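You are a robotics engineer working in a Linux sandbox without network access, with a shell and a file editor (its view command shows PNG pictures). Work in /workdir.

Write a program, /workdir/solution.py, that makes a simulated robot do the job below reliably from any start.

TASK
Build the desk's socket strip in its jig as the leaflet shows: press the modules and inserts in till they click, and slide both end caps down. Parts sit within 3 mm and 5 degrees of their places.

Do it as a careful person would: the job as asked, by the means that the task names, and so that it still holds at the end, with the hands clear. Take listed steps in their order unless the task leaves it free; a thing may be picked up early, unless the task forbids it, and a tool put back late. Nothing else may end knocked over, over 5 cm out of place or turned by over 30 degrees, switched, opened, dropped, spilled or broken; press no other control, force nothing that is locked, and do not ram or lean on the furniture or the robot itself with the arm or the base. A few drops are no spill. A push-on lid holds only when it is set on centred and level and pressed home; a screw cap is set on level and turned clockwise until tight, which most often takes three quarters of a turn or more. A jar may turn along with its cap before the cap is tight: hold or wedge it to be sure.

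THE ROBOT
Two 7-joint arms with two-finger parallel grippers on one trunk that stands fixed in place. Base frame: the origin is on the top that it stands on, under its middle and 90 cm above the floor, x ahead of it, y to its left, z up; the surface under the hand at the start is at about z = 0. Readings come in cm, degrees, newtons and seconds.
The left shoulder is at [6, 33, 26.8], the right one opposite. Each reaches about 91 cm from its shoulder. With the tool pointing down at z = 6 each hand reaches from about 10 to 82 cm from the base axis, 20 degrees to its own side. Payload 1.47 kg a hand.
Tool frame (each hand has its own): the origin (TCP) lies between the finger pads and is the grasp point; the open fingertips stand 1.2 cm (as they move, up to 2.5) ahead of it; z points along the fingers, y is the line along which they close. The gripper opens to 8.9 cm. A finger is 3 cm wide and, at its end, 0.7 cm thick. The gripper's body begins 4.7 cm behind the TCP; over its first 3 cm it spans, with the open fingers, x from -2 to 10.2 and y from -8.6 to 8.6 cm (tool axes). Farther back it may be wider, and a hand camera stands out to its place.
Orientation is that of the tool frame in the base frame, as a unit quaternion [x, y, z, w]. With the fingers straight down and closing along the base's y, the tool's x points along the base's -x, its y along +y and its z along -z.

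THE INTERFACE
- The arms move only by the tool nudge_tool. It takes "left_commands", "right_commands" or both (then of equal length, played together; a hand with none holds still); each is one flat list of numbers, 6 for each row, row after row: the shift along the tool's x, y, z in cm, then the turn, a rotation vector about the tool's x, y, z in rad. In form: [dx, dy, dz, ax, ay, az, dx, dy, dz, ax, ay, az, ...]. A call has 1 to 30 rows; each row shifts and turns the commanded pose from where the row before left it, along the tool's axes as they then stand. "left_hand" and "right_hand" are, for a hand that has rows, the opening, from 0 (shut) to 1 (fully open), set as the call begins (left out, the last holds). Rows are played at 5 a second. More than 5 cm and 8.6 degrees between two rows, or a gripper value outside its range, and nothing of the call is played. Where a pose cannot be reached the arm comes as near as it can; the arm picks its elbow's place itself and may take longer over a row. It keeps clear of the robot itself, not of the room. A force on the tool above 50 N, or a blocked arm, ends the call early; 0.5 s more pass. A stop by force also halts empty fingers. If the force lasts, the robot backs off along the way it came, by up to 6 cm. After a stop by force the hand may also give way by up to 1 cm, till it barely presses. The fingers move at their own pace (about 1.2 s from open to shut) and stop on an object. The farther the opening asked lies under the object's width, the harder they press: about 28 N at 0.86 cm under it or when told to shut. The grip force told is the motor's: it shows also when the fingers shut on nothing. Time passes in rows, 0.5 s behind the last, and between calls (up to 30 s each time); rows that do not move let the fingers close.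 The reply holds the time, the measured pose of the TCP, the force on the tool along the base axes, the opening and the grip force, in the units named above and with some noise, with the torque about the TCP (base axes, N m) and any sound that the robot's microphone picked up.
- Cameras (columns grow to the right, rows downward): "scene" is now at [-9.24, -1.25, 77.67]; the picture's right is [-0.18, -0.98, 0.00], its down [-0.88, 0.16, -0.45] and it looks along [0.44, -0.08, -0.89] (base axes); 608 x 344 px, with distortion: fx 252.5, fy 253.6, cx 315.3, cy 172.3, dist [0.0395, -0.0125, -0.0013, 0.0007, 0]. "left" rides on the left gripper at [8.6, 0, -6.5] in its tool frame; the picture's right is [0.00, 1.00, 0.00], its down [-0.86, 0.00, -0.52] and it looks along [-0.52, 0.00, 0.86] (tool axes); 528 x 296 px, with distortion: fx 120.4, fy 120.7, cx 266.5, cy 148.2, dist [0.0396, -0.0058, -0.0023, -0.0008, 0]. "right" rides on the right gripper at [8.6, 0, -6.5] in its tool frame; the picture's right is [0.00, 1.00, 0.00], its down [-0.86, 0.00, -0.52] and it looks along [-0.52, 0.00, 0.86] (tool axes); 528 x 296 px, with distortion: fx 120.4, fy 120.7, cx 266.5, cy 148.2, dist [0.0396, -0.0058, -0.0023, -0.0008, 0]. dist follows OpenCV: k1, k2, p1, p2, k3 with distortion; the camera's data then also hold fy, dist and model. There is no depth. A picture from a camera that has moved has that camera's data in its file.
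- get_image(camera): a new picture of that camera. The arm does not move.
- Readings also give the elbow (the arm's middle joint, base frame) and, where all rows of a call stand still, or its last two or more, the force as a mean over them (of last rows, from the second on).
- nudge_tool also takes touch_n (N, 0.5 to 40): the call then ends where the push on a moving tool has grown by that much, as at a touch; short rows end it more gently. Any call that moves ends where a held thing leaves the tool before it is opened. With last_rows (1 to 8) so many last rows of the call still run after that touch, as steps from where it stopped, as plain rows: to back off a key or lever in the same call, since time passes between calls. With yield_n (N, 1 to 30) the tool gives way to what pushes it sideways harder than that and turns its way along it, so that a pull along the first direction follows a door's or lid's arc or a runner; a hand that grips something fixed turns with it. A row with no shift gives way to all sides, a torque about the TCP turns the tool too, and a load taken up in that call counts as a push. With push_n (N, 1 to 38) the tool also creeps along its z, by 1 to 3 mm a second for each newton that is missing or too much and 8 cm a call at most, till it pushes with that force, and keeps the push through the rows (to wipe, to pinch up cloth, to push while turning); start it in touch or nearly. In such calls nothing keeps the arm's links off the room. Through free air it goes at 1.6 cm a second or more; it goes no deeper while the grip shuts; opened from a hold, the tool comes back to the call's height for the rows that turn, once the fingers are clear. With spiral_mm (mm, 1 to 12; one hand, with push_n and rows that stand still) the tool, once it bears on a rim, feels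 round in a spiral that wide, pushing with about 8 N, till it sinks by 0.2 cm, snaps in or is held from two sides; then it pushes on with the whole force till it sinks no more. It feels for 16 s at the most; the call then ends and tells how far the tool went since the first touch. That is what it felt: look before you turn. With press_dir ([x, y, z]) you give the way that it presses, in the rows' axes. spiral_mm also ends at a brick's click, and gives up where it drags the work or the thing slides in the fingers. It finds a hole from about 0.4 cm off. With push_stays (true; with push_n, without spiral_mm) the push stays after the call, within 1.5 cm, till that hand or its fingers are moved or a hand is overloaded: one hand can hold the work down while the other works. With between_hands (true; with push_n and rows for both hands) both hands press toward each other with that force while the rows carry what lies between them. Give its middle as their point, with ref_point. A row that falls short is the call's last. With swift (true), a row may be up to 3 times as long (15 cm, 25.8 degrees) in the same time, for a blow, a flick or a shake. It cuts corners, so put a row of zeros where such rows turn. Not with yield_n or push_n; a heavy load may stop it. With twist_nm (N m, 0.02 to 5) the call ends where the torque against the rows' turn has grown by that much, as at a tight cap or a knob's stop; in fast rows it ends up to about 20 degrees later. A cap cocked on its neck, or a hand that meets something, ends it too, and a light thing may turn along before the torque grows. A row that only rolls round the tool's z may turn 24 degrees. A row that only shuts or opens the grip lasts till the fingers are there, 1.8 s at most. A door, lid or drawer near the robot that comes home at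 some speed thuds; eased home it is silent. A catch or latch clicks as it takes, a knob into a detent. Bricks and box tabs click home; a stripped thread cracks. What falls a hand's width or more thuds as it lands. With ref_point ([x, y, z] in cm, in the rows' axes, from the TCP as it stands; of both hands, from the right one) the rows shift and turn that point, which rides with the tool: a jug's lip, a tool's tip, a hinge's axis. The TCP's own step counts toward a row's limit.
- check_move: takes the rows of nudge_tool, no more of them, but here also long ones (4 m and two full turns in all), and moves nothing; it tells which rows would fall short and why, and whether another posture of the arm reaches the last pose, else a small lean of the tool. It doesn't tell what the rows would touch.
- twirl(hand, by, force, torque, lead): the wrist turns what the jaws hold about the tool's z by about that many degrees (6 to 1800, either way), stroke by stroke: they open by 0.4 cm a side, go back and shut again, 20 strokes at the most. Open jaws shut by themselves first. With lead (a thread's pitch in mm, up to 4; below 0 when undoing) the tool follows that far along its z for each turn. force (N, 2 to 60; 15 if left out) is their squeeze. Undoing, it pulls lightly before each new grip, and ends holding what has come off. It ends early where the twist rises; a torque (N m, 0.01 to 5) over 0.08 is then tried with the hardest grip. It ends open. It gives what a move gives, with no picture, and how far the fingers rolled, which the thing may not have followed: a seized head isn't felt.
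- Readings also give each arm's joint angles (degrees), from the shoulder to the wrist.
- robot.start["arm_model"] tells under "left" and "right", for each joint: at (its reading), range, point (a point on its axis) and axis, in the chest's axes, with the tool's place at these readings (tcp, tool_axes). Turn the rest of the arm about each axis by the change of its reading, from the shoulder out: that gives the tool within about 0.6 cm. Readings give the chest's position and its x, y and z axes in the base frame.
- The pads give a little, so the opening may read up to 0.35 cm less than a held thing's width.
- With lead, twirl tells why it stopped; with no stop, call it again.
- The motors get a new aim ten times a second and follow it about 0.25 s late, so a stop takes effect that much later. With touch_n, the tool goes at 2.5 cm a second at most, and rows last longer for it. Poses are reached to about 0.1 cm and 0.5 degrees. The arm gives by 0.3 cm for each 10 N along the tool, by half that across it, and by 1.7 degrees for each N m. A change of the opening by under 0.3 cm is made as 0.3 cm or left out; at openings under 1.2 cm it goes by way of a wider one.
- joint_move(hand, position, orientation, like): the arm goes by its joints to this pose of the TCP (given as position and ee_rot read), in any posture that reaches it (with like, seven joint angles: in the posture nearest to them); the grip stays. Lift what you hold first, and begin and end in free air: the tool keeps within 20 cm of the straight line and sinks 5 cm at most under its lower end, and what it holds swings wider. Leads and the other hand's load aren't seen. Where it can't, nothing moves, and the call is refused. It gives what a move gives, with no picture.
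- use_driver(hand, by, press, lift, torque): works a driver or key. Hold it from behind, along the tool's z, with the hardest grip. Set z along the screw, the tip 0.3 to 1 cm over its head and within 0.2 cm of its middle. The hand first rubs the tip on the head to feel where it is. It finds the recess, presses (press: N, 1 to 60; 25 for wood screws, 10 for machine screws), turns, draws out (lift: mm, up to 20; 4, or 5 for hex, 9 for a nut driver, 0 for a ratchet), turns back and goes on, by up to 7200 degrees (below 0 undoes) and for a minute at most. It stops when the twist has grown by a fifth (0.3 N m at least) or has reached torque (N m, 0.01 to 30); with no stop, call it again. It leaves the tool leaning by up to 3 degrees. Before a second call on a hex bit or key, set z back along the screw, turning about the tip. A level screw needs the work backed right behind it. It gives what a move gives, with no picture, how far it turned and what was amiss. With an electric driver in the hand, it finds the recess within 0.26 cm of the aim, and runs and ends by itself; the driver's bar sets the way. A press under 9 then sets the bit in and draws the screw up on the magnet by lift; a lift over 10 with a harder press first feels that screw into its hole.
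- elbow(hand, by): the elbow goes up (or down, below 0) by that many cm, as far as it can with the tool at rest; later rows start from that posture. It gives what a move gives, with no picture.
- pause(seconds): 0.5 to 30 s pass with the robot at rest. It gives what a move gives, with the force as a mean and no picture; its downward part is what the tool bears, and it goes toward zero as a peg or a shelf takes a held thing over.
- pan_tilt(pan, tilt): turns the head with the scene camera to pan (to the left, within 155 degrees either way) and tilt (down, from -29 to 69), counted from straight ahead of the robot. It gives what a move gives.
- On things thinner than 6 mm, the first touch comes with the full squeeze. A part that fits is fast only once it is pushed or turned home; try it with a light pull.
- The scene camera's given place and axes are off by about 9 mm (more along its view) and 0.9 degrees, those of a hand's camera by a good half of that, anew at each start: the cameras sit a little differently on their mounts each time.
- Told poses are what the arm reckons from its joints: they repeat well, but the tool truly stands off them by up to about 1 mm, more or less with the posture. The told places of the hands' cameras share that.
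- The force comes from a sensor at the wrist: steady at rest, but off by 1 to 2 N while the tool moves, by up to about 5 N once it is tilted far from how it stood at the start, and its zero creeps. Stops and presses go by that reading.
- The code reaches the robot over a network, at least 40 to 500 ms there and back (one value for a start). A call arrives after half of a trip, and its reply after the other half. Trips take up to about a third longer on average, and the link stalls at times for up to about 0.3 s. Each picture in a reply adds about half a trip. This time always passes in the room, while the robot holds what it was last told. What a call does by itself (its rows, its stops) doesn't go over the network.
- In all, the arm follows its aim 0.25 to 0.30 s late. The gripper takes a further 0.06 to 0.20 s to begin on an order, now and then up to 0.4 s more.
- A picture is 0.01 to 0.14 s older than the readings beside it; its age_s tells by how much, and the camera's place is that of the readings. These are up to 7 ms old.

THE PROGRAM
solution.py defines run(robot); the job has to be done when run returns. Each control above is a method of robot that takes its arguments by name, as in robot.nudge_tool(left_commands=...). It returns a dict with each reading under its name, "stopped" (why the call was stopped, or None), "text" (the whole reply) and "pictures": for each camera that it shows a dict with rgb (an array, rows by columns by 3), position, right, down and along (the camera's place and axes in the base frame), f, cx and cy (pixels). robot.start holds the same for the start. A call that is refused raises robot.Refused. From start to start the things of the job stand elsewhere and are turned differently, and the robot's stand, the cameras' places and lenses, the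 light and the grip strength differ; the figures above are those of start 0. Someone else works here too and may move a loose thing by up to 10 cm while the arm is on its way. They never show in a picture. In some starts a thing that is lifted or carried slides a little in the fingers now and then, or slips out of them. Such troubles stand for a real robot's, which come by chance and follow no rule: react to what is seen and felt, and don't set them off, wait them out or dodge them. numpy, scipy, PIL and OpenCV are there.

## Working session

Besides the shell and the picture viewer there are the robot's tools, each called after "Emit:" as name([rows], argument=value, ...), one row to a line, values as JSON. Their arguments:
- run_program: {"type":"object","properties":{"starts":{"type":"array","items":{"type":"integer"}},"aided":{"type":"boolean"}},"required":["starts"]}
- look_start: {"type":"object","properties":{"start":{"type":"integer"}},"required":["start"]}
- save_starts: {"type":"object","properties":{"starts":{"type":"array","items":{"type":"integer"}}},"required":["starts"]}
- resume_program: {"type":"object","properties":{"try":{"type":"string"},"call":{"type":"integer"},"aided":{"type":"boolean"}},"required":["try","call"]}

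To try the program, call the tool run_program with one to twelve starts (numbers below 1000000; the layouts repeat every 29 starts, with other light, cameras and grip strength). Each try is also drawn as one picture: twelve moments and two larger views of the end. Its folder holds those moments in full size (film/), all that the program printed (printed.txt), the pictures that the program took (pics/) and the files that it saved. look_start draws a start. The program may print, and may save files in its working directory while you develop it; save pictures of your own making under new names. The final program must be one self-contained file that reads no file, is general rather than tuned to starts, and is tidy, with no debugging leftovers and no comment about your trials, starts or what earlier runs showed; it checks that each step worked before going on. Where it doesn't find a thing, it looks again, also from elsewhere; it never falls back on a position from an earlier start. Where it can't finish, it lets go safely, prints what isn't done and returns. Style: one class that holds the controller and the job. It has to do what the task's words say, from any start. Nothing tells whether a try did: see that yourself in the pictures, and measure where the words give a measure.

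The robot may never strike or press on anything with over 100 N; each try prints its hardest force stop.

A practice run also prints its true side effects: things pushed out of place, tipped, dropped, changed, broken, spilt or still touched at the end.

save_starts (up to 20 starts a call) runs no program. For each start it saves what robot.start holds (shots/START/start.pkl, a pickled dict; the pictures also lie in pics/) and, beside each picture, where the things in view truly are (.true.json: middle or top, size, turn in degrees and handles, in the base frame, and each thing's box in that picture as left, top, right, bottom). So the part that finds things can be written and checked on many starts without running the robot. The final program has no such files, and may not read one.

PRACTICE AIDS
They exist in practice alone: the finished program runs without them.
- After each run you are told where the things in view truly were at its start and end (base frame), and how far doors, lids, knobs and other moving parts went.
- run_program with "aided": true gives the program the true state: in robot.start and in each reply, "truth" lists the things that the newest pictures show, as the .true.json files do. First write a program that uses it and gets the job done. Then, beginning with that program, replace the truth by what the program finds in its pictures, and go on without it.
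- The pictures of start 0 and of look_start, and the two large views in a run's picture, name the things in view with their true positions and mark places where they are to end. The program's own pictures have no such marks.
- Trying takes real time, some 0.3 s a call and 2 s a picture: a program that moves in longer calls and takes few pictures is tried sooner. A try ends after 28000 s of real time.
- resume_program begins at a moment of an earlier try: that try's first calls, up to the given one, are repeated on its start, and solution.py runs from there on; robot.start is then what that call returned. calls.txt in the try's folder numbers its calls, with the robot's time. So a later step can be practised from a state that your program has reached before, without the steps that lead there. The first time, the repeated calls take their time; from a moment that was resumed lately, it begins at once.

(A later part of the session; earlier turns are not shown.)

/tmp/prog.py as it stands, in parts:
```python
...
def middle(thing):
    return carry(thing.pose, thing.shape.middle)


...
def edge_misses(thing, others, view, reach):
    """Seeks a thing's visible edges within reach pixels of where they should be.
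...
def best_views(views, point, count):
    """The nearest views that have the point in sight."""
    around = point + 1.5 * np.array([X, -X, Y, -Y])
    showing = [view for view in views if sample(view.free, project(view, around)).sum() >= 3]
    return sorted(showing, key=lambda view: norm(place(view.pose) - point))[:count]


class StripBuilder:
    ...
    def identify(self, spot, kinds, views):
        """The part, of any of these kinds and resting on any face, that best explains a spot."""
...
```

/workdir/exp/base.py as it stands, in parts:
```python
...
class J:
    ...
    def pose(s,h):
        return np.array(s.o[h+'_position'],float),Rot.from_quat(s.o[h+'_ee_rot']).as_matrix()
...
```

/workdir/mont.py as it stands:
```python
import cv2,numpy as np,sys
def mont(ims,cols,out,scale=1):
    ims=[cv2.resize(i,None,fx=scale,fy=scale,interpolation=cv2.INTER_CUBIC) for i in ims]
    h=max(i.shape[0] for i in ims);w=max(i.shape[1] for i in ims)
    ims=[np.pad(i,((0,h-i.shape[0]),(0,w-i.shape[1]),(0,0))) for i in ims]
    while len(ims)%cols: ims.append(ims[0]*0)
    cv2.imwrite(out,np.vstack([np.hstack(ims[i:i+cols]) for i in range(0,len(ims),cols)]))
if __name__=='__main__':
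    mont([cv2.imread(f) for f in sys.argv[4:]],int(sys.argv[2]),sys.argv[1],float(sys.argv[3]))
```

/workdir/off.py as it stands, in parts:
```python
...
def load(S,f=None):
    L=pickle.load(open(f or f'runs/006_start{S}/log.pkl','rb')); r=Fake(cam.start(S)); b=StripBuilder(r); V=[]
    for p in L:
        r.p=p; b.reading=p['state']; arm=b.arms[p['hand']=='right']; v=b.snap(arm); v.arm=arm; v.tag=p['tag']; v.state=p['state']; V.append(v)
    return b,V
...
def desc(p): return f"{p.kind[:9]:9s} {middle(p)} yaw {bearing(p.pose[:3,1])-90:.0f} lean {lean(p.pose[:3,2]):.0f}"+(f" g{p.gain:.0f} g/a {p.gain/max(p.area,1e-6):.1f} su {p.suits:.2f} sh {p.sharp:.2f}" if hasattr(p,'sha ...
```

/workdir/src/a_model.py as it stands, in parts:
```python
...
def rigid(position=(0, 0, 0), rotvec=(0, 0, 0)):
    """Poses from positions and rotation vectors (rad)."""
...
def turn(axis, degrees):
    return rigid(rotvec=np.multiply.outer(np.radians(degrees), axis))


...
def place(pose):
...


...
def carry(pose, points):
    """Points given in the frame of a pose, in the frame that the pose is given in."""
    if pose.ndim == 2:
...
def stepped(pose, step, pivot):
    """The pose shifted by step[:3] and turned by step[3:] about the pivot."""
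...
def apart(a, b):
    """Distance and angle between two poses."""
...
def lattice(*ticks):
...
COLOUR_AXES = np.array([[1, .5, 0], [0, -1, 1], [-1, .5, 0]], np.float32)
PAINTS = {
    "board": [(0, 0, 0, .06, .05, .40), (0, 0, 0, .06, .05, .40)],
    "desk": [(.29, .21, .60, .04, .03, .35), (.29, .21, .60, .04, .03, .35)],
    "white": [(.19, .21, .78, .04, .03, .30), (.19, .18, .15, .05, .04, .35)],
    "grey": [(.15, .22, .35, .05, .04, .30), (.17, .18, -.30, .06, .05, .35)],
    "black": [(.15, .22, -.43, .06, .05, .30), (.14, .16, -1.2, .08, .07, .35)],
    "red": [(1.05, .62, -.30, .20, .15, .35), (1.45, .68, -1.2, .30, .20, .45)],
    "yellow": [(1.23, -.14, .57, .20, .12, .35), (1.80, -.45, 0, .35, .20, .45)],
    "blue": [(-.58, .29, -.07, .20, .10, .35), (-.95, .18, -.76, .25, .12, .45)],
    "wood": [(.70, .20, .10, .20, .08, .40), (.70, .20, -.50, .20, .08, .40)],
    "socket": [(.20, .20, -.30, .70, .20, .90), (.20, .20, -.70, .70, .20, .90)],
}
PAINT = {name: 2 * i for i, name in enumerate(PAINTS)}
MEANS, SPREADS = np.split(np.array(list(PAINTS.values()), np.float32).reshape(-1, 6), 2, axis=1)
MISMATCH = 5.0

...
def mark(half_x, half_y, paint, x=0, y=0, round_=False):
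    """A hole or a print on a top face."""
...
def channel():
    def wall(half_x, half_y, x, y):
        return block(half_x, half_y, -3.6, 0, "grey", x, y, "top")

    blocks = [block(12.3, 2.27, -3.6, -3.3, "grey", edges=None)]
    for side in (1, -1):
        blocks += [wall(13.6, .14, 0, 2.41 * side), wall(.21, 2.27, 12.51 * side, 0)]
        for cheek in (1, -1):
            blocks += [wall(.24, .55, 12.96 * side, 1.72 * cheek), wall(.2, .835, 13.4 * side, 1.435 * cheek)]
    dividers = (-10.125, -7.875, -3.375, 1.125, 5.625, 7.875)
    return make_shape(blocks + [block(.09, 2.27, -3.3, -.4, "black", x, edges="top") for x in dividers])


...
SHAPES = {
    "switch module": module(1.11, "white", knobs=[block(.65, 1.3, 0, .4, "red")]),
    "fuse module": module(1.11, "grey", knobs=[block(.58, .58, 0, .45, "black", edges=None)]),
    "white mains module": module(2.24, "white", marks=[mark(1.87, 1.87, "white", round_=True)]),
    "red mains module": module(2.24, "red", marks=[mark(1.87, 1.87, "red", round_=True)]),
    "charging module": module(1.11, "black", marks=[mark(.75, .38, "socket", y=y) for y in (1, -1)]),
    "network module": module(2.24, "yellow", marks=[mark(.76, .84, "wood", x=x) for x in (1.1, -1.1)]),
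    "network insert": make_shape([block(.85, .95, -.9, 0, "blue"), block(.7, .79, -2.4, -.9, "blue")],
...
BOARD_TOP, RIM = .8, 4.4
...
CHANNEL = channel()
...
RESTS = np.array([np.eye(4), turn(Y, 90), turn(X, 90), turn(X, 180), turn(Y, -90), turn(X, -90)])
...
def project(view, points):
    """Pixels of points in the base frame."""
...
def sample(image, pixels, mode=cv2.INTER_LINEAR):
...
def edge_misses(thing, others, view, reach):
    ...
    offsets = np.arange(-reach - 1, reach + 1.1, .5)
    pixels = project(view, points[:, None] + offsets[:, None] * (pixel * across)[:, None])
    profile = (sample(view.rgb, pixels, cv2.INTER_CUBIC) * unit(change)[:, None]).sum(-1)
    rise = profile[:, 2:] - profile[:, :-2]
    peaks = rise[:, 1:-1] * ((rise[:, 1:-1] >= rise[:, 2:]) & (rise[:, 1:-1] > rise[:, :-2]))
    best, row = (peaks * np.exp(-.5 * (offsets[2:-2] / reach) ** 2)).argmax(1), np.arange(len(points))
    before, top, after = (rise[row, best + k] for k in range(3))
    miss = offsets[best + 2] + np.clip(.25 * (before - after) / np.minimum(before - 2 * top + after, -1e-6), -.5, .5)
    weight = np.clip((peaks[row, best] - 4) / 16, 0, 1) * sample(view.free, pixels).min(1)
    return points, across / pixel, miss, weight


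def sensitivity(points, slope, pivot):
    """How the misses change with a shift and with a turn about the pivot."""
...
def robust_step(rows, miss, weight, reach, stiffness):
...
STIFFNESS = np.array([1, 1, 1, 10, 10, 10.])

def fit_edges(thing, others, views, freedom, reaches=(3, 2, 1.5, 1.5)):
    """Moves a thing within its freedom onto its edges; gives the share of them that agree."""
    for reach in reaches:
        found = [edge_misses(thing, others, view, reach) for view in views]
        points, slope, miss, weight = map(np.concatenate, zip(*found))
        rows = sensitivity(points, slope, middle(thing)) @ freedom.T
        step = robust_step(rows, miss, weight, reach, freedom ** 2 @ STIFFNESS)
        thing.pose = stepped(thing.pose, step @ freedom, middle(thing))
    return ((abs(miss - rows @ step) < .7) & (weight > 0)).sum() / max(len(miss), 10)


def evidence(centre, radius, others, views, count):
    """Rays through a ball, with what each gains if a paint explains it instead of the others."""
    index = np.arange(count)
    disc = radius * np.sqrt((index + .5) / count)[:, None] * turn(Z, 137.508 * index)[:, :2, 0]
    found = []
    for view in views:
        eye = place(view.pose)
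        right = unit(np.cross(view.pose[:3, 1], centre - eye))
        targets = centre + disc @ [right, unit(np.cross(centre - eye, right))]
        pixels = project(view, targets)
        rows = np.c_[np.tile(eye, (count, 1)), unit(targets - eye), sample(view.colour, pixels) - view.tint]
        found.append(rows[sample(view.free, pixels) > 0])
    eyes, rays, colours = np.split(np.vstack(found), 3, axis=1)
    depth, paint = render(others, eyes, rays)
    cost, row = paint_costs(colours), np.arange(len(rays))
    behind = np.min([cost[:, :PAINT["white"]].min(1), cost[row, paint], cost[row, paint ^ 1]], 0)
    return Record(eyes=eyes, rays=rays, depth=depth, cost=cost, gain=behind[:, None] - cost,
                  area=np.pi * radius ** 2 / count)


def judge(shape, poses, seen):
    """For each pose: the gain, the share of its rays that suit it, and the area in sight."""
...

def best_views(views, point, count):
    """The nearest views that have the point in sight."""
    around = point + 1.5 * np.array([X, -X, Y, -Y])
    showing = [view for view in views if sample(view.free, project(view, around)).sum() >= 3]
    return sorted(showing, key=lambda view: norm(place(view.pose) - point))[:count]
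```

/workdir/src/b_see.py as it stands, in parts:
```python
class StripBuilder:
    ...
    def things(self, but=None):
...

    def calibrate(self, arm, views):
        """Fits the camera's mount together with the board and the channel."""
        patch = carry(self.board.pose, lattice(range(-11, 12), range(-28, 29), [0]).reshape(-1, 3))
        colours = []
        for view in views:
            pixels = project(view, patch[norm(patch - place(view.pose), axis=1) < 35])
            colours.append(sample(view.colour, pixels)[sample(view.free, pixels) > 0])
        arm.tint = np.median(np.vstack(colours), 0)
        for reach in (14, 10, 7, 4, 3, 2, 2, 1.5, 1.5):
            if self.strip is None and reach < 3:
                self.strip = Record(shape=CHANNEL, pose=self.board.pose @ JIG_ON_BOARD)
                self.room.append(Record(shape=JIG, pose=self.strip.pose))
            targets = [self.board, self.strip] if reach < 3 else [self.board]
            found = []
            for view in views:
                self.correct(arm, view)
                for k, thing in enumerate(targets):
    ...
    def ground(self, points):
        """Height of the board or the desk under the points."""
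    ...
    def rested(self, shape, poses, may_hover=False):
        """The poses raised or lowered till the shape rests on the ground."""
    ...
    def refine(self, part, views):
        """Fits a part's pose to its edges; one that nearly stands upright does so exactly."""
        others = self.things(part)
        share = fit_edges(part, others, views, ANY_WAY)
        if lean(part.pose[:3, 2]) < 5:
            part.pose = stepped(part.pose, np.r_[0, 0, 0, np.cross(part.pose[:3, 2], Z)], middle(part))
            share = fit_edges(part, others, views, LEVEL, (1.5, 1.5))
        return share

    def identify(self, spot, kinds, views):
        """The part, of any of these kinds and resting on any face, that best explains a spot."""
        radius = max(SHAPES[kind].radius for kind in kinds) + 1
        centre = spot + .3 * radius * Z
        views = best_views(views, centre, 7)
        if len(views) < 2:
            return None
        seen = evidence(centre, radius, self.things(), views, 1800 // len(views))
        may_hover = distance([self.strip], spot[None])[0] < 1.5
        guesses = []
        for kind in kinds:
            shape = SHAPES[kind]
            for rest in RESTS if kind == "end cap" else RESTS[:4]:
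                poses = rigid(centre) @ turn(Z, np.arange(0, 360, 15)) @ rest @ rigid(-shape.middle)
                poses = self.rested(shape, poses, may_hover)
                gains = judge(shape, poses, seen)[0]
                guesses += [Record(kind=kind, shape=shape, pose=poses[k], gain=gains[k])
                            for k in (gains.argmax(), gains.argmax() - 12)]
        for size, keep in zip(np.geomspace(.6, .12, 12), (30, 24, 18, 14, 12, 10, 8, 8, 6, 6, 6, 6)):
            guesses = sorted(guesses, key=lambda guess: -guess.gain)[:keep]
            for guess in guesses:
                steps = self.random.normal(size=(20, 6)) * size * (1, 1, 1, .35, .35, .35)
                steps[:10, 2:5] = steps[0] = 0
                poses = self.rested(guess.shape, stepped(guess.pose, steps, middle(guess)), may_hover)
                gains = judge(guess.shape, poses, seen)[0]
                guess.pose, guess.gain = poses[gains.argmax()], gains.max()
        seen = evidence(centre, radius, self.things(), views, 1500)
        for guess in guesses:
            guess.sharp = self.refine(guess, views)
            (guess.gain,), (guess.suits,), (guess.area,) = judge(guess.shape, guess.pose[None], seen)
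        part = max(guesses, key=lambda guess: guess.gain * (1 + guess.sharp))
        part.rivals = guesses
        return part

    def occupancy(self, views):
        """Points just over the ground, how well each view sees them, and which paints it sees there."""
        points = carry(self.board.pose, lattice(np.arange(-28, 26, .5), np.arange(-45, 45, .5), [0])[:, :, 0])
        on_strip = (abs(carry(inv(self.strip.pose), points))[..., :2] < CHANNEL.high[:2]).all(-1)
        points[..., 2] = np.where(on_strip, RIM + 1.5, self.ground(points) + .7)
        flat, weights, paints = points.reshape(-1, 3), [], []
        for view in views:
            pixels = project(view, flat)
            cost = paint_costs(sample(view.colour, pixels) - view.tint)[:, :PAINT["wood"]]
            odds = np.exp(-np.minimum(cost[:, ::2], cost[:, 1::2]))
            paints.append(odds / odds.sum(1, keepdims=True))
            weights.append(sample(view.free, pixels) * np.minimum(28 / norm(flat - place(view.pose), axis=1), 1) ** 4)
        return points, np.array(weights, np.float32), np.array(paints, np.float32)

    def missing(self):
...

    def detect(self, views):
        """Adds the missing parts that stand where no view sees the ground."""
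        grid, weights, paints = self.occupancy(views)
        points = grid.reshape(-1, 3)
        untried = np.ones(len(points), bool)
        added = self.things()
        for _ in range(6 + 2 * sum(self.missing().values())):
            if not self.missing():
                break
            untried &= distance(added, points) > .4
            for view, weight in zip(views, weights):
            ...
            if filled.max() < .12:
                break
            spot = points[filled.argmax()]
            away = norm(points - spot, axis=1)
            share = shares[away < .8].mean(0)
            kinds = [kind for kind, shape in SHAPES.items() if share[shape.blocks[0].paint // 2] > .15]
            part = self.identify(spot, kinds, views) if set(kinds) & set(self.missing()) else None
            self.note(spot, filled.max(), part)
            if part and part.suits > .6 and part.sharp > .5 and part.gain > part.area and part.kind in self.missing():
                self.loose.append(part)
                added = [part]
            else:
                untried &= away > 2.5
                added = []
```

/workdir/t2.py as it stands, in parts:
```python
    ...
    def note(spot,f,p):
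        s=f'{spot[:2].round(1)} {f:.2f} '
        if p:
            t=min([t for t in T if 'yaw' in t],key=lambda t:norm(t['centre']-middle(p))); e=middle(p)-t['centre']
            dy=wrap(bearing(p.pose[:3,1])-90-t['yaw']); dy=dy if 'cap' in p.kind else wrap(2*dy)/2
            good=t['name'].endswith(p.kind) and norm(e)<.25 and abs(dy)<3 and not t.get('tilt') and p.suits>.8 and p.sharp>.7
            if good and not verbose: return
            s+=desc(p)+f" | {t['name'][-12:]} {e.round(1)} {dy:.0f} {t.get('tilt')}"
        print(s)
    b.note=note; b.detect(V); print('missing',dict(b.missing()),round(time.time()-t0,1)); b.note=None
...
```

```bash
cd /workdir && python3 - <<'EOF'
import re
s=open('src/a_model.py').read()
a=s.index('PAINTS = {'); b=s.index('PAINT = {name')
s=s[:a]+'''PAINTS = {
    "board": [(0, -.01, 0, .06, .045, .35), (0, -.01, 0, .06, .045, .35)],
    "desk": [(.27, .19, .58, .03, .025, .28), (.27, .18, .10, .03, .025, .28)],
    "white": [(.165, .205, .78, .03, .025, .25), (.17, .18, .17, .035, .03, .30)],
    "grey": [(.125, .205, .33, .03, .025, .22), (.13, .155, -.25, .04, .035, .28)],
    "black": [(.13, .21, -.38, .045, .035, .27), (.14, .13, -1.08, .09, .065, .35)],
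    "red": [(1.12, .60, -.27, .30, .10, .33), (1.30, .66, -1.05, .33, .17, .45)],
    "yellow": [(1.26, -.17, .58, .25, .11, .25), (1.58, -.35, .14, .30, .13, .30)],
    "blue": [(-.66, .275, .03, .18, .05, .25), (-.90, .18, -.67, .22, .08, .30)],
    "wood": [(.70, .20, .10, .20, .08, .40), (.70, .20, -.50, .20, .08, .40)],
    "metal": [(.20, .21, .50, .08, .04, .60), (.20, .20, -.60, .09, .05, .80)],
    "socket": [(.20, .20, -.20, .50, .10, .50), (.20, .20, -.20, .50, .10, .50)],
    "yellow hole": [(1.62, -.26, -.50, .30, .16, .40), (1.62, -.26, -.50, .30, .16, .40)],
}
'''+s[b:]
s=s.replace('mark(.76, .84, "wood"','mark(.76, .84, "yellow hole"').replace('0, "grey", x, y, "top"','0, "metal", x, y, "top"').replace('-3.3, "grey", edges','-3.3, "metal", edges')
open('src/a_model.py','w').write(s)
s=open('src/b_see.py').read()
a=s.index('    def calibrate'); b=s.index('        for reach in (14')
s=s[:a]+'''    def measure_tint(self, arm, views):
        """Takes the camera's colour cast and exposure from the board and the desk around it."""
        patch = carry(self.board.pose, lattice(range(-20, 15), range(-38, 39), [0]).reshape(-1, 3))
        found = []
        for view in views:
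            pixels = project(view, patch)
            shown = (sample(view.free, pixels) > 0) & (norm(patch - place(view.pose), axis=1) < 35)
            found.append((sample(view.colour, pixels)[shown], self.ground(patch[shown]) > 0))
        colours, on_board = map(np.concatenate, zip(*found))
        board, desk = np.median(colours[on_board], 0), np.median(colours[~on_board], 0)
        arm.tint = board + np.clip(desk - MEANS[PAINT["desk"]] - board, -.06, .06)

    def calibrate(self, arm, views):
        """Fits the camera's mount together with the board and the channel."""
        self.measure_tint(arm, views)
'''+s[b:]
s=s.replace('''        seen = evidence(centre, radius, self.things(), views, 1500)
        for guess in guesses:
''','''        seen = evidence(centre, radius, self.things(), views, 1500)
        best = max(guesses, key=lambda guess: guess.gain)
        guesses += [Record(kind=best.kind, shape=best.shape, pose=best.pose @ turn(Z, by)) for by in (90, 180)]
        for guess in guesses:
''')
s=s.replace('def occupancy(self, views):','def occupancy(self, views, on_strip):').replace('''        on_strip = (abs(carry(inv(self.strip.pose), points))[..., :2] < CHANNEL.high[:2]).all(-1)
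        points[..., 2] = np.where(on_strip, RIM + 1.5, self.ground(points) + .7)
''','''        inside = (abs(carry(inv(self.strip.pose), points))[..., :2] < CHANNEL.high[:2]).all(-1)
        points[..., 2] = np.where(inside, RIM + 1.5 if on_strip else 0, self.ground(points) + .7)
''').replace('def detect(self, views):','def detect(self, views, on_strip=False):').replace('self.occupancy(views)','self.occupancy(views, on_strip)')
s=s.replace('part.sharp > .5 and part.gain > part.area','part.sharp > .4 and part.gain > part.area')
open('src/b_see.py','w').write(s)
s=open('t2.py').read()
s=s.replace("p.sharp>.7","p.sharp>.55 and rival(p)<.85").replace("""{t.get('tilt')}\"""","""{t.get('tilt')} rival {rival(p):.2f}\"""").replace("        print(s)","        if p: print(s)")
open('t2.py','w').write(s)
open('off.py','a').write('''
def same(p,q): return p.kind==q.kind and min(apart(p.pose,q.pose@turn(Z,a))[1] for a in ([0] if 'cap' in p.kind else [0,180]))<25
def rival(p): return max([0]+[q.gain*(1+q.sharp) for q in p.rivals if not same(p,q)])/(p.gain*(1+p.sharp))
''')
EOF
export OMP_NUM_THREADS=1 OPENBLAS_NUM_THREADS=1
(python3 t1.py 1 2 3 5 12 16 >/tmp/a1.txt; python3 t2.py 1 2 3 5 12 16 > /tmp/a.txt) & (python3 t1.py 17 19 21 22 24 26 >/tmp/b1.txt; python3 t2.py 17 19 21 22 24 26 > /tmp/b.txt); wait; cat /tmp/a.txt /tmp/b.txt
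```

```text
== 1
[ 26.2 -27.4] 0.77 network m [ 26.05 -26.83   2.77] yaw -96 lean 20 g573 g/a 3.7 su 0.94 sh 0.83 | twork module [0.1 0.1 0.1] 2 20 rival 0.75
[30.5 17.1] 0.65 fuse modu [30.59 17.22  3.16] yaw -49 lean 0 g365 g/a 3.9 su 0.95 sh 0.50 | fuse module [-0.   0.   0.1] 1 0 rival 0.82
missing {} 7.3
== 2
[16. -7.] 0.87 end cap   [16.25 -6.74  1.28] yaw -185 lean 93 g503 g/a 3.1 su 0.88 sh 0.68 | witch module [-11.6   6.8  -1.8] 112 0 rival 1.00
[44.  17.1] 0.68 fuse modu [44.19 16.92  3.14] yaw -0 lean 0 g459 g/a 3.7 su 0.95 sh 0.54 | fuse module [-0.  0.  0.] -0 0 rival 0.76
[39.   8.6] 0.41 network i [39.08  8.53  2.06] yaw 23 lean 0 g136 g/a 3.8 su 0.96 sh 0.88 | twork insert [-0.   0.   0.1] -1 0 rival 0.88
[38.5 -5.9] 0.37 network i [38.35 -6.17  2.1 ] yaw 78 lean 0 g119 g/a 3.6 su 0.97 sh 0.82 | twork insert [-0.1  0.   0.1] -1 0 rival 0.89
missing {} 8.0
== 3
[ 17.  -27.4] 0.86 network m [ 18.01 -26.65   2.65] yaw -188 lean 14 g763 g/a 3.9 su 0.93 sh 0.77 | twork module [0.  0.1 0. ] 0 14 rival 0.81
[50.6 19.6] 0.78 end cap   [50.4  19.36  1.5 ] yaw -18 lean 91 g322 g/a 2.3 su 0.78 sh 0.89 | nnel end cap [-0.1 -0.   0.1] 123 90 rival 0.77
[ 46.  -32.9] 0.59 end cap   [ 46.25 -33.19   3.19] yaw 67 lean 0 g347 g/a 2.6 su 0.83 sh 0.70 | nnel end cap [-0.1  0.   0.1] -1 0 rival 0.86
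[39.6  3.6] 0.35 network i [39.38  3.52  2.09] yaw 32 lean 0 g119 g/a 3.4 su 0.96 sh 0.91 | twork insert [-0.   0.   0.1] 1 0 rival 0.89
missing {} 8.0
== 5
[ 37.4 -33.6] 0.64 end cap   [ 37.57 -32.78   2.82] yaw -194 lean 11 g398 g/a 2.6 su 0.86 sh 0.84 | nnel end cap [-0.  -0.1  0. ] 1 12 rival 0.89
[ 45.5 -13.1] 0.48 network i [ 45.57 -12.94   0.88] yaw 4 lean 86 g104 g/a 2.8 su 0.79 sh 0.94 | twork insert [-0.  -0.1  0.1] -0 85 rival 0.92
[41.   2.9] 0.39 network i [41.    3.09  2.03] yaw 58 lean 0 g117 g/a 3.4 su 0.90 sh 0.89 | twork insert [ 0.  -0.1  0. ] -0 0 rival 0.88
missing {} 8.0
== 12
[29.  26.5] 0.83 end cap   [28.83 25.96  1.21] yaw -83 lean 87 g475 g/a 2.7 su 0.86 sh 0.82 | nnel end cap [-0.1 -0.1 -0.1] -0 85 rival 0.87
missing {} 8.4
== 16
[ 22.5 -43. ] 0.75 network m [ 22.69 -42.09   2.7 ] yaw -179 lean 19 g659 g/a 3.5 su 0.87 sh 0.75 | twork module [ 0.1  0.  -0. ] 1 19 rival 0.85
[ 12.5 -10.5] 0.74 end cap   [ 14.26 -11.     2.29] yaw 38 lean 0 g503 g/a 3.0 su 0.89 sh 0.85 | trip channel [-12.2  -1.   -0.3] 128 0 rival 0.82
[39.   8.5] 0.39 network i [39.11  8.49  2.1 ] yaw -101 lean 0 g120 g/a 3.5 su 0.95 sh 0.94 | twork insert [ 0.  -0.   0.1] -0 0 rival 0.93
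[ 48.5 -16. ] 0.37 network i [ 48.43 -16.02   1.25] yaw -176 lean 0 g105 g/a 3.3 su 0.89 sh 0.84 | twork insert [ 0. -0.  0.] -2 0 rival 0.88
missing {'white mains module': 1} 7.2
== 17
[14.6 22.1] 0.82 charging  [15.51 21.58  1.76] yaw -181 lean 84 g480 g/a 3.2 su 0.92 sh 0.54 | nnel end cap [ 0.3 -0.   0.5] -3 85 rival 0.99
[ 18.1 -18.9] 0.82 network m [ 18.59 -18.35   2.74] yaw -141 lean 14 g760 g/a 3.8 su 0.93 sh 0.85 | twork module [ 0.1 -0.   0. ] -2 14 rival 0.71
[ 41.1 -13.4] 0.32 network i [ 41.26 -13.58   2.09] yaw -149 lean 0 g108 g/a 3.3 su 0.89 sh 0.88 | twork insert [0.1 0.  0.1] -0 0 rival 0.90
missing {'end cap': 1} 7.6
== 19
[44.9 24.1] 0.81 charging  [44.66 24.26  1.03] yaw -86 lean 94 g350 g/a 2.7 su 0.83 sh 0.74 | rging module [ 0.1  0.2 -0.1] -86 88 rival 0.98
[45.4  7.6] 0.43 network i [45.29  7.45  0.96] yaw 89 lean 84 g97 g/a 2.9 su 0.82 sh 0.86 | twork insert [-0.   0.1  0.1] 10 84 rival 0.94
[ 42.  -12.4] 0.39 network i [ 41.72 -12.09   2.05] yaw -220 lean 0 g112 g/a 3.2 su 0.85 sh 0.85 | twork insert [-0.1  0.   0.1] 0 0 rival 0.89
missing {} 8.0
== 21
[ 42.1 -37.6] 0.79 network m [ 41.27 -37.15   2.83] yaw -146 lean 13 g771 g/a 3.8 su 0.92 sh 0.81 | twork module [ 0.1 -0.   0.1] 1 14 rival 0.78
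[49.6 11.9] 0.78 charging  [49.57 12.04  1.45] yaw 2 lean 77 g387 g/a 2.8 su 0.91 sh 0.94 | rging module [-0.  -0.2  0.1] -0 76 rival 0.86
[40.6  3.4] 0.69 fuse modu [40.8   3.39  3.14] yaw -163 lean 0 g509 g/a 3.9 su 0.95 sh 0.51 | fuse module [-0.  -0.1  0. ] -0 0 rival 0.76
[45.1  1.9] 0.36 network i [45.03  1.89  2.02] yaw 51 lean 0 g85 g/a 3.4 su 0.90 sh 0.87 | twork insert [ 0.  -0.1  0. ] -2 0 rival 0.88
missing {} 8.0
== 22
[ 40.  -38.8] 0.61 charging  [ 40.24 -39.5    3.2 ] yaw -164 lean 5 g386 g/a 3.2 su 0.90 sh 0.54 | nnel end cap [-0.4 -0.1  0.1] 3 0 rival 0.88
[ 44.5 -26.3] 0.52 network i [ 44.92 -26.49   0.9 ] yaw -20 lean 84 g94 g/a 2.5 su 0.74 sh 0.93 | twork insert [-0.1  0.1  0.1] 0 85 rival 0.91
[21.9 22.1] 0.42 charging  [22.11 22.76  3.11] yaw -181 lean 13 g281 g/a 2.5 su 0.86 sh 0.49 | nnel end cap [-0.4 -0.   0.3] 1 12 rival 0.90
[24.9 14.1] 0.36 network i [24.95 14.33  2.1 ] yaw -253 lean 0 g124 g/a 3.4 su 0.94 sh 0.88 | twork insert [-0.1  0.   0.1] -1 0 rival 0.91
missing {'end cap': 2} 7.4
== 24
[23.6 33. ] 0.67 end cap   [23.71 33.3   3.2 ] yaw -58 lean 0 g571 g/a 3.4 su 0.90 sh 0.73 | nnel end cap [ 0.  -0.   0.1] 1 0 rival 0.86
[ 32.7 -27.5] 0.57 end cap   [ 33.07 -27.72   2.86] yaw -146 lean 12 g360 g/a 2.6 su 0.84 sh 0.86 | nnel end cap [0.2 0.1 0.1] 0 11 rival 0.84
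[50.1 -9.5] 0.49 network i [49.93 -9.3   1.09] yaw -1 lean 85 g101 g/a 2.7 su 0.77 sh 0.86 | twork insert [0.  0.  0.2] 90 84 rival 0.99
[45.1 18. ] 0.38 network i [45.25 17.87  2.08] yaw 60 lean 0 g126 g/a 3.5 su 0.92 sh 0.90 | twork insert [-0.  -0.   0.1] 1 0 rival 0.86
missing {} 7.8
== 26
[46.1  4.5] 0.44 network i [45.97  4.37  2.07] yaw -48 lean 0 g140 g/a 3.7 su 0.91 sh 0.88 | twork insert [-0.  -0.   0.1] -1 0 rival 0.87
[46.6 22. ] 0.34 network i [46.71 22.07  2.04] yaw -243 lean 0 g101 g/a 3.3 su 0.88 sh 0.91 | twork insert [ 0. -0.  0.] -1 0 rival 0.86
missing {} 8.2
```

```bash
cd /workdir && cat >> off.py <<'EOF'
def crops(b,V,p,n=7,sc=5,r=24,edges=True):
    out=[]
    for v in best_views(V,middle(p),n):
        u=project(v,middle(p)).round().astype(int); M=np.array([[1/sc,0,u[0]-r],[0,1/sc,u[1]-r]])
        im=cv2.warpAffine(np.clip(np.sqrt(v.rgb[:,:,::-1]/200)*255,0,255).astype(np.uint8),M,(2*r*sc,2*r*sc),flags=cv2.INTER_CUBIC|cv2.WARP_INVERSE_MAP)
        if edges:
            P,s,m,w=edge_misses(p,b.things(p),v,1.5)
            for q,mm,ww in zip(project(v,P),m,w): cv2.circle(im,tuple(int(round(x)) for x in (q-u+r)*sc),1,(0,255,0) if ww>0 and abs(mm)<.7 else (0,0,255) if ww>0 else (255,0,255),-1)
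        out.append(im)
    return out+[np.zeros((2*r*sc,2*r*sc,3),np.uint8)]*(n-len(out))
EOF
python3 -c "
from off import *
I=[]
for S,xy in [(22,(40,-39)),(22,(22,22)),(2,(16,-7)),(17,(15,22)),(19,(44,24)),(1,(30.6,17)),(3,(38.9,-1.6))]:
    b,V=pickle.load(open(f'/tmp/d{S}.pkl','rb')); b.loose=[p for p in b.loose if norm(middle(p)[:2]-xy)>2]
    p=b.identify(np.r_[xy,1.2],['fuse module' if S==1 else 'charging module' if S in(19,3) else 'end cap'],V); print(desc(p),rival(p)); I+=crops(b,V,p)
mont(I,7,'/tmp/m.png')"
```

```text
end cap   [ 40.62 -39.27   3.02] yaw -166 lean 0 g363 g/a 2.4 su 0.80 sh 0.73 0.7884261235687634
end cap   [22.44 22.83  2.88] yaw -182 lean 12 g228 g/a 1.8 su 0.76 sh 0.72 0.7716967416561343
end cap   [16.24 -6.74  1.29] yaw -5 lean 87 g491 g/a 3.3 su 0.90 sh 0.66 0.9940779759610368
end cap   [15.33 21.6   1.29] yaw 3 lean 87 g454 g/a 2.8 su 0.86 sh 0.87 0.8462708589582046
charging  [44.56 24.18  1.09] yaw 0 lean 89 g329 g/a 2.6 su 0.82 sh 0.96 0.945011382531998
fuse modu [30.59 17.22  3.16] yaw -229 lean 0 g377 g/a 3.9 su 0.95 sh 0.49 0.8207446926021377
charging  [38.86 -1.57  2.99] yaw -182 lean 0 g463 g/a 3.3 su 0.92 sh 0.80 0.7041982451993068
```

View /tmp/m.png

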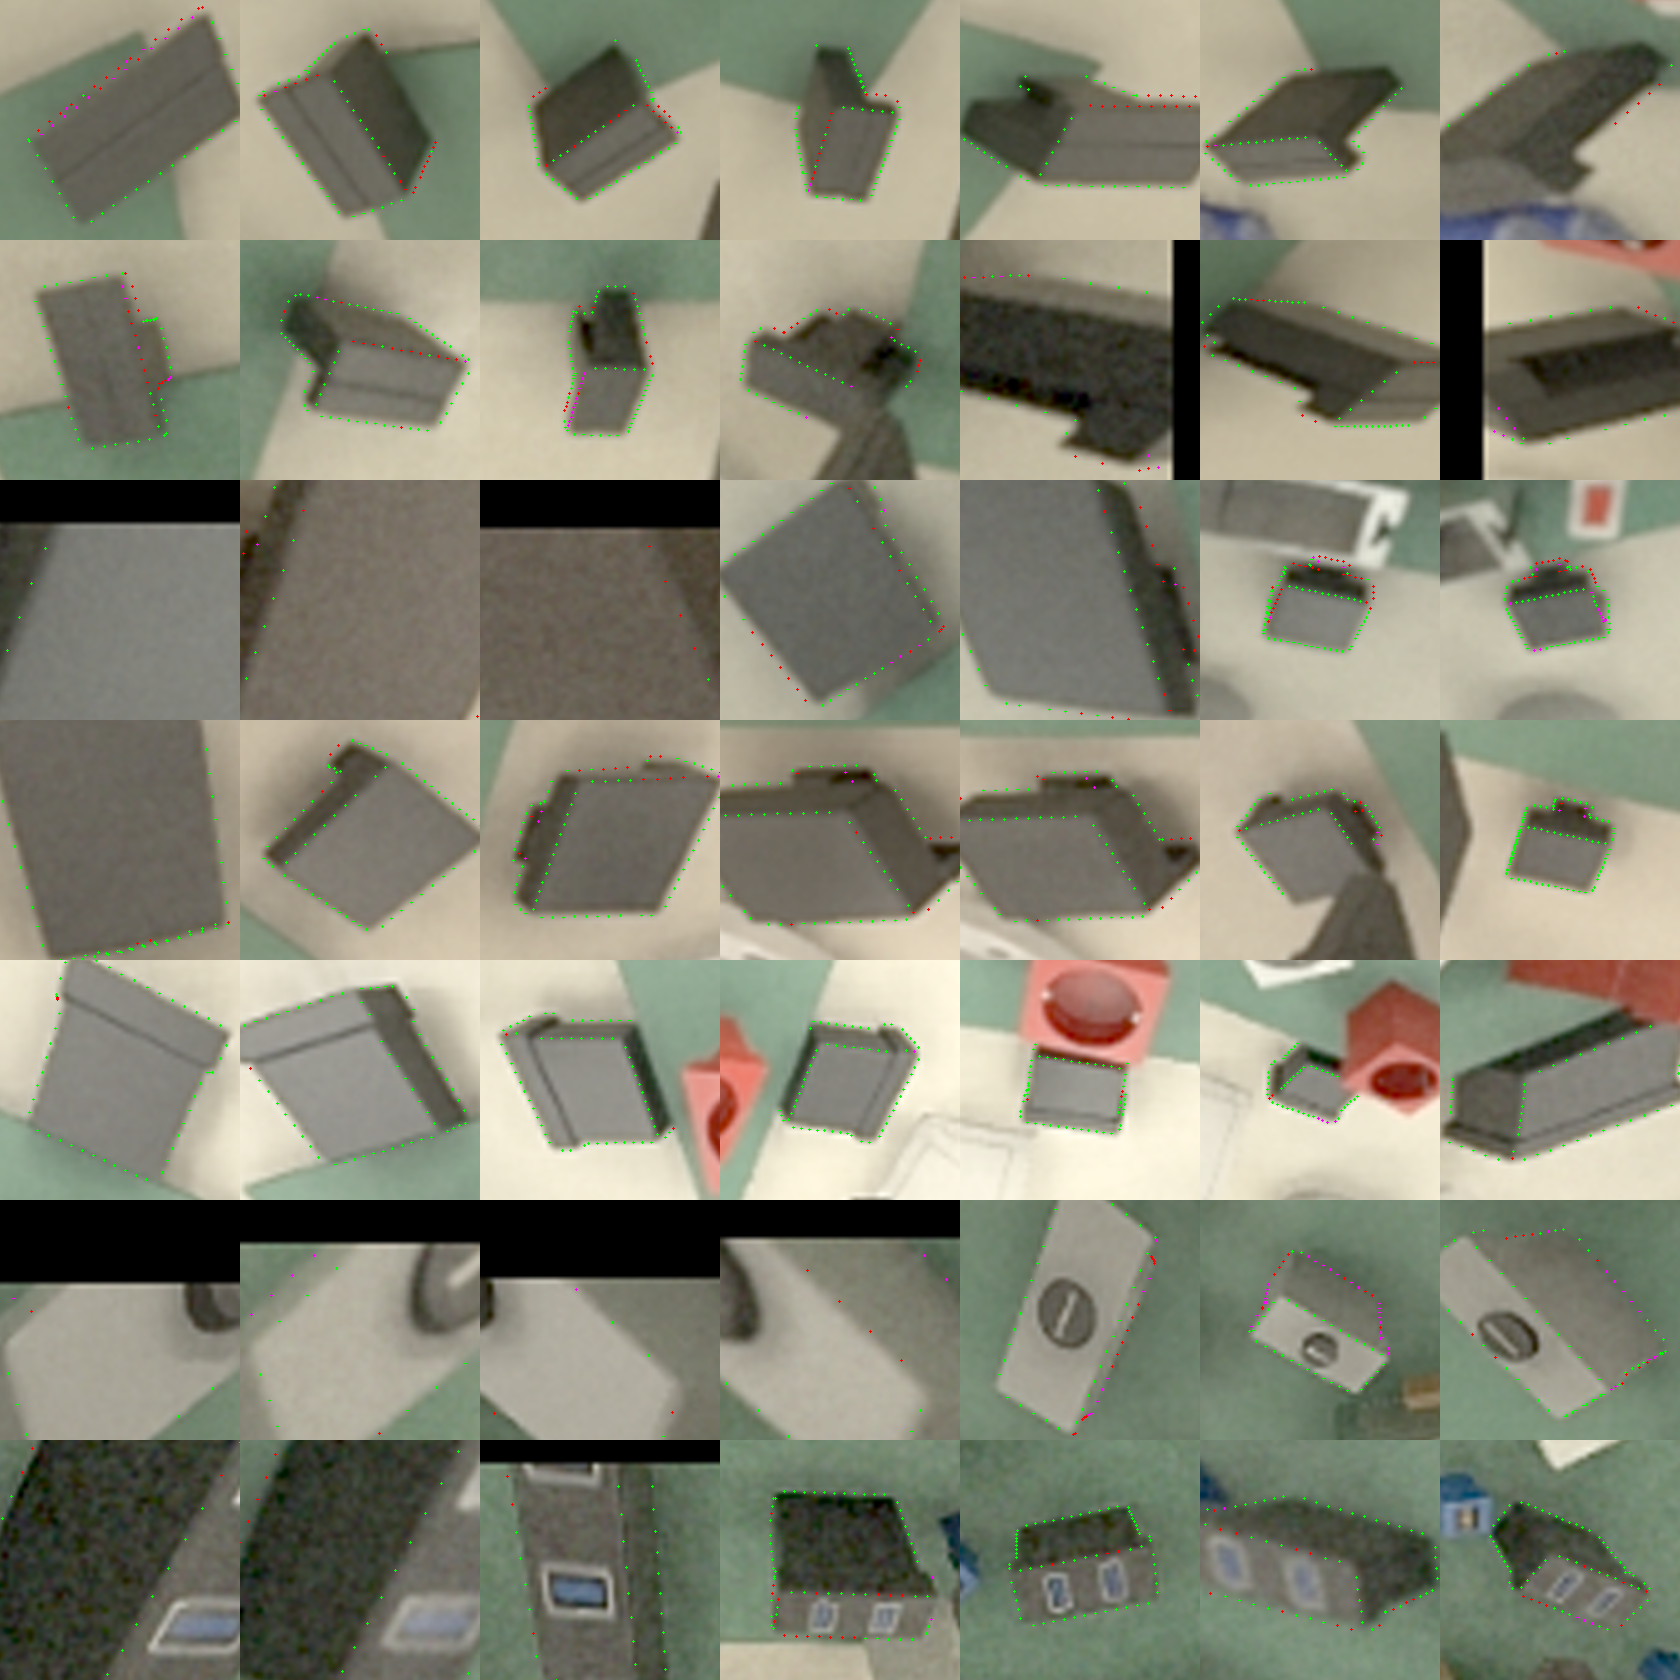

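```bash
cd /workdir && python3 - <<'EOF'
s=open('src/a_model.py').read()
a=s.index('def fit_edges'); b=s.index('def evidence')
s=s[:a]+'''def fit_edges(thing, others, views, freedom, reaches=(3, 2, 2)):
    """Moves a thing within its freedom onto its edges; gives the share of them that agree.

    For that share each view may shift a little, since the arm is not exactly where it reckons.
    """
    for reach in reaches:
        found = [edge_misses(thing, others, view, reach) for view in views]
        points, slope, miss, weight = map(np.concatenate, zip(*found))
        rows = sensitivity(points, slope, middle(thing)) @ freedom.T
        step = robust_step(rows, miss, weight, reach, freedom ** 2 @ STIFFNESS)
        thing.pose = stepped(thing.pose, step @ freedom, middle(thing))
    miss = miss - rows @ step
    for own in np.split(np.arange(len(miss)), np.cumsum([len(f[0]) for f in found])[:-1]):
        miss[own] -= slope[own] @ robust_step(slope[own], miss[own], weight[own], reach, np.full(3, 100))
    return ((abs(miss) < .6) & (weight > 0)).sum() / max(len(miss), 10)


'''+s[b:]
s=s.replace("(peaks[row, best] - 4) / 16","(peaks[row, best] - 2.5) / 16")
a=s.index('def best_views')
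s=s[:a]+'''def best_views(views, point, count):
    """The nearest views that have the point and its surroundings in sight."""
    around = point + 2.5 * np.array([X, -X, Y, -Y, Z])
    hidden = [5 - int(sample(view.free, project(view, around)).sum()) for view in views]
    order = np.argsort([norm(place(view.pose) - point) + 12 * n for view, n in zip(views, hidden)])
    return [views[k] for k in order if hidden[k] < 3][:count]

'''
open('src/a_model.py','w').write(s)
s=open('src/b_see.py').read()
a=s.index('        guesses = []\n'); b=s.index('    def occupancy')
s=s[:a]+'''        guesses = []
        for kind in kinds:
            shape, symmetric = SHAPES[kind], kind != "end cap"
            for rest in RESTS[:4] if symmetric else RESTS:
                poses = rigid(centre) @ turn(Z, np.arange(0, 360, 15)) @ rest @ rigid(-shape.middle)
                poses = self.rested(shape, poses, may_hover)
                gains = judge(shape, poses, seen)[0]
                quarters = np.arange(2 if symmetric and abs(rest[2, 2]) > .5 else 4)
                guesses += [Record(kind=kind, shape=shape, pose=poses[k], gain=gains[k])
                            for k in gains.argmax() - 6 * quarters]
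        for progress in np.linspace(0, 1, 11):
            for guess in guesses:
                steps = self.random.normal(size=(16, 6)) * .6 * .2 ** progress * (1, 1, 1, .35, .35, .35)
                steps[:8, 2:5] = steps[0] = 0
                poses = self.rested(guess.shape, stepped(guess.pose, steps, middle(guess)), may_hover)
                gains = judge(guess.shape, poses, seen)[0]
                guess.pose, guess.gain = poses[gains.argmax()], gains.max()
            guesses = sorted(guesses, key=lambda guess: -guess.gain)[:int(28 - 18 * progress ** .5)]
            guesses = [guess for guess in guesses if guess.gain > (.45 + .3 * progress) * max(guesses[0].gain, 10)]
        seen = evidence(centre, radius, self.things(), views, 1500)
        for guess in guesses:
            guess.sharp = self.refine(guess, views)
            (guess.gain,), (guess.suits,), (guess.area,) = judge(guess.shape, guess.pose[None], seen)
        part = max(guesses, key=lambda guess: guess.gain * guess.sharp, default=None)
        if part: part.rivals = guesses
        return part

'''+s[b:]
s=s.replace("part.sharp > .4 and part.gain > part.area and part.kind in self.missing()","part.sharp > .55 and part.gain > part.area").replace("LEVEL, (1.5, 1.5))","LEVEL, (2, 2))")
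open('src/b_see.py','w').write(s)
s=open('off.py').read().replace('(1+q.sharp)','q.sharp').replace('(1+p.sharp)','p.sharp'); open('off.py','w').write(s)
s=open('t2.py').read().replace("p.sharp>.55 and rival(p)<.85","p.sharp>.7 and rival(p)<.88"); open('t2.py','w').write(s)
EOF
cat > all2.sh <<'EOF'
export OMP_NUM_THREADS=1 OPENBLAS_NUM_THREADS=1
(python3 t1.py 1 2 3 5 12 16 >/tmp/a1.txt; python3 t2.py 1 2 3 5 12 16 > /tmp/a.txt) & (python3 t1.py 17 19 21 22 24 26 >/tmp/b1.txt; python3 t2.py 17 19 21 22 24 26 > /tmp/b.txt); wait; cat /tmp/a.txt /tmp/b.txt | sed -E 's/^\[[^]]*\] //; s/  +/ /g'
EOF
bash all2.sh
```

```text
== 1
0.77 network m [ 26.05 -26.83 2.77] yaw 84 lean 20 g581 g/a 3.7 su 0.94 sh 0.80 | twork module [0.1 0.1 0.1] 2 20 rival 0.55
0.68 end cap [ 16.3 -12.92 2.99] yaw -13 lean 0 g501 g/a 3.3 su 0.90 sh 0.65 | nnel end cap [ 0. -0. -0.1] -0 0 rival 0.67
0.65 fuse modu [30.58 17.21 3.16] yaw -230 lean 0 g427 g/a 3.8 su 0.95 sh 0.59 | fuse module [-0. 0. 0.1] 0 0 rival 0.56
missing {} 5.8
== 2
0.87 end cap [16.22 -6.75 1.26] yaw -186 lean 93 g496 g/a 2.9 su 0.86 sh 0.71 | witch module [-11.6 6.8 -1.8] 111 0 rival 0.98
0.68 fuse modu [44.19 16.93 3.14] yaw 0 lean 0 g459 g/a 3.7 su 0.95 sh 0.52 | fuse module [-0. 0. 0.] 0 0 rival 0.58
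0.63 end cap [21.95 24.69 3.12] yaw 21 lean 0 g485 g/a 3.3 su 0.90 sh 0.67 | nnel end cap [-0. -0. 0.] 0 0 rival 0.71
missing {'fuse module': 1} 6.8
== 3
0.86 network m [ 18.01 -26.65 2.65] yaw -8 lean 14 g824 g/a 3.7 su 0.90 sh 0.73 | twork module [0. 0.1 0.1] 0 14 rival 0.64
0.78 end cap [50.4 19.36 1.51] yaw -18 lean 91 g321 g/a 2.3 su 0.78 sh 0.85 | nnel end cap [-0.1 -0. 0.1] 123 90 rival 0.62
0.68 fuse modu [31.89 7.82 3.18] yaw 12 lean 0 g483 g/a 3.8 su 0.95 sh 0.62 | fuse module [-0. 0. 0.1] 0 0 rival 0.66
0.59 end cap [ 46.26 -33.18 3.13] yaw 67 lean 0 g380 g/a 2.6 su 0.83 sh 0.67 | nnel end cap [-0. 0. 0.] -1 0 rival 0.69
missing {} 6.0
== 5
0.68 fuse modu [33.54 4.73 3.13] yaw -260 lean 0 g425 g/a 3.4 su 0.92 sh 0.69 | fuse module [ 0. -0.1 0. ] 0 0 rival 0.49
0.65 end cap [ 37.58 -32.77 2.83] yaw -194 lean 12 g386 g/a 2.5 su 0.84 sh 0.81 | nnel end cap [-0. -0.1 0. ] 1 12 rival 0.71
0.48 network i [ 45.6 -12.94 0.85] yaw 3 lean 86 g101 g/a 2.8 su 0.80 sh 0.89 | twork insert [-0. -0.1 0.1] -1 85 rival 0.82
missing {} 6.3
== 12
0.83 end cap [28.83 25.95 1.22] yaw -83 lean 87 g475 g/a 2.7 su 0.86 sh 0.82 | nnel end cap [-0.1 -0.1 -0.1] 0 85 rival 0.65
0.65 fuse modu [29.68 -4.68 3.07] yaw -261 lean 0 g355 g/a 3.5 su 0.93 sh 0.70 | fuse module [-0. 0. -0.] -0 0 rival 0.53
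missing {} 5.8
== 16
0.76 network m [ 22.7 -42.09 2.69] yaw 1 lean 19 g659 g/a 3.5 su 0.87 sh 0.71 | twork module [ 0.1 0. -0. ] 1 19 rival 0.72
0.74 end cap [ 14.26 -11. 2.29] yaw 38 lean 0 g503 g/a 3.0 su 0.89 sh 0.81 | trip channel [-12.2 -1. -0.3] 128 0 rival 0.70
0.62 fuse modu [40.16 -9.33 3.12] yaw 69 lean 0 g483 g/a 3.8 su 0.94 sh 0.59 | fuse module [ 0.1 -0. 0. ] 0 0 rival 0.60
0.40 network i [39.11 8.49 2.11] yaw 78 lean 0 g120 g/a 3.5 su 0.94 sh 0.93 | twork insert [ 0. -0. 0.1] -1 0 rival 0.88
missing {'white mains module': 1} 5.4
== 17
0.83 network m [ 18.6 -18.33 2.73] yaw 39 lean 14 g849 g/a 3.8 su 0.92 sh 0.86 | twork module [ 0.1 -0. 0. ] -2 14 rival 0.62
0.82 end cap [15.33 21.59 1.25] yaw -177 lean 93 g396 g/a 2.2 su 0.79 sh 0.76 | nnel end cap [ 0.1 -0. -0.1] -179 85 rival 0.84
0.66 fuse modu [43.95 6.39 3.16] yaw -250 lean 0 g451 g/a 3.5 su 0.93 sh 0.68 | fuse module [ 0.1 -0. 0.1] 0 0 rival 0.58
missing {} 5.7
== 19
0.80 charging [44.54 24.17 1.09] yaw -0 lean 89 g354 g/a 2.7 su 0.83 sh 0.95 | rging module [-0.1 0.1 -0. ] -0 88 rival 0.83
0.70 fuse modu [31.35 6.74 3.13] yaw 56 lean 0 g522 g/a 3.9 su 0.95 sh 0.58 | fuse module [-0.1 0. 0. ] -0 0 rival 0.62
0.43 network i [45.3 7.46 0.97] yaw -264 lean 84 g101 g/a 2.7 su 0.80 sh 0.94 | twork insert [0. 0.1 0.1] 17 84 rival 0.83
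missing {} 6.2
== 21
0.78 charging [49.56 12.04 1.45] yaw 2 lean 77 g386 g/a 2.8 su 0.91 sh 0.93 | rging module [-0. -0.2 0.1] -0 76 rival 0.74
0.76 network m [ 41.27 -37.15 2.83] yaw 34 lean 13 g781 g/a 3.8 su 0.92 sh 0.81 | twork module [ 0.1 -0. 0.1] 1 14 rival 0.63
0.69 fuse modu [40.81 3.4 3.14] yaw 17 lean 0 g545 g/a 3.9 su 0.95 sh 0.54 | fuse module [ 0. -0.1 0. ] -0 0 rival 0.62
0.41 network i [45.01 1.87 2.04] yaw 52 lean 0 g102 g/a 2.8 su 0.73 sh 0.78 | twork insert [ 0. -0.1 0. ] -1 0 rival 0.81
missing {'fuse module': 1} 6.2
== 22
0.68 fuse modu [30.83 0.05 3.18] yaw 8 lean 0 g496 g/a 3.7 su 0.94 sh 0.69 | fuse module [-0.1 0.1 0.1] -0 0 rival 0.51
0.61 end cap [ 40.61 -39.26 3.09] yaw -167 lean 0 g351 g/a 2.2 su 0.78 sh 0.72 | nnel end cap [ 0. 0.1 -0. ] 0 0 rival 0.72
0.50 network i [ 44.92 -26.49 0.89] yaw -20 lean 84 g101 g/a 2.7 su 0.75 sh 0.94 | twork insert [-0.1 0.1 0.1] 0 85 rival 0.89
0.40 end cap [22.45 22.83 2.89] yaw -182 lean 12 g234 g/a 1.8 su 0.76 sh 0.67 | nnel end cap [-0.1 0. 0.1] -0 12 rival 0.84
missing {} 5.1
== 24
0.66 fuse modu [36.68 13. 3.13] yaw -200 lean 0 g548 g/a 3.8 su 0.94 sh 0.66 | fuse module [-0. -0. 0.] 0 0 rival 0.52
0.57 end cap [ 33.07 -27.73 2.86] yaw -146 lean 12 g358 g/a 2.6 su 0.84 sh 0.88 | nnel end cap [0.2 0.1 0.1] 0 11 rival 0.58
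0.49 network i [49.94 -9.3 1.01] yaw 89 lean 85 g97 g/a 2.6 su 0.77 sh 0.96 | twork insert [ 0. -0. 0.1] -0 84 rival 0.95
missing {} 5.9
== 26
0.69 fuse modu [42.21 16.67 3.13] yaw 35 lean 0 g540 g/a 3.8 su 0.94 sh 0.67 | fuse module [ 0. -0. 0.] 0 0 rival 0.55
0.62 end cap [26.15 28.25 3.12] yaw -173 lean 0 g474 g/a 3.5 su 0.93 sh 0.66 | nnel end cap [ 0.1 -0. 0. ] -0 0 rival 0.69
missing {} 6.1
```

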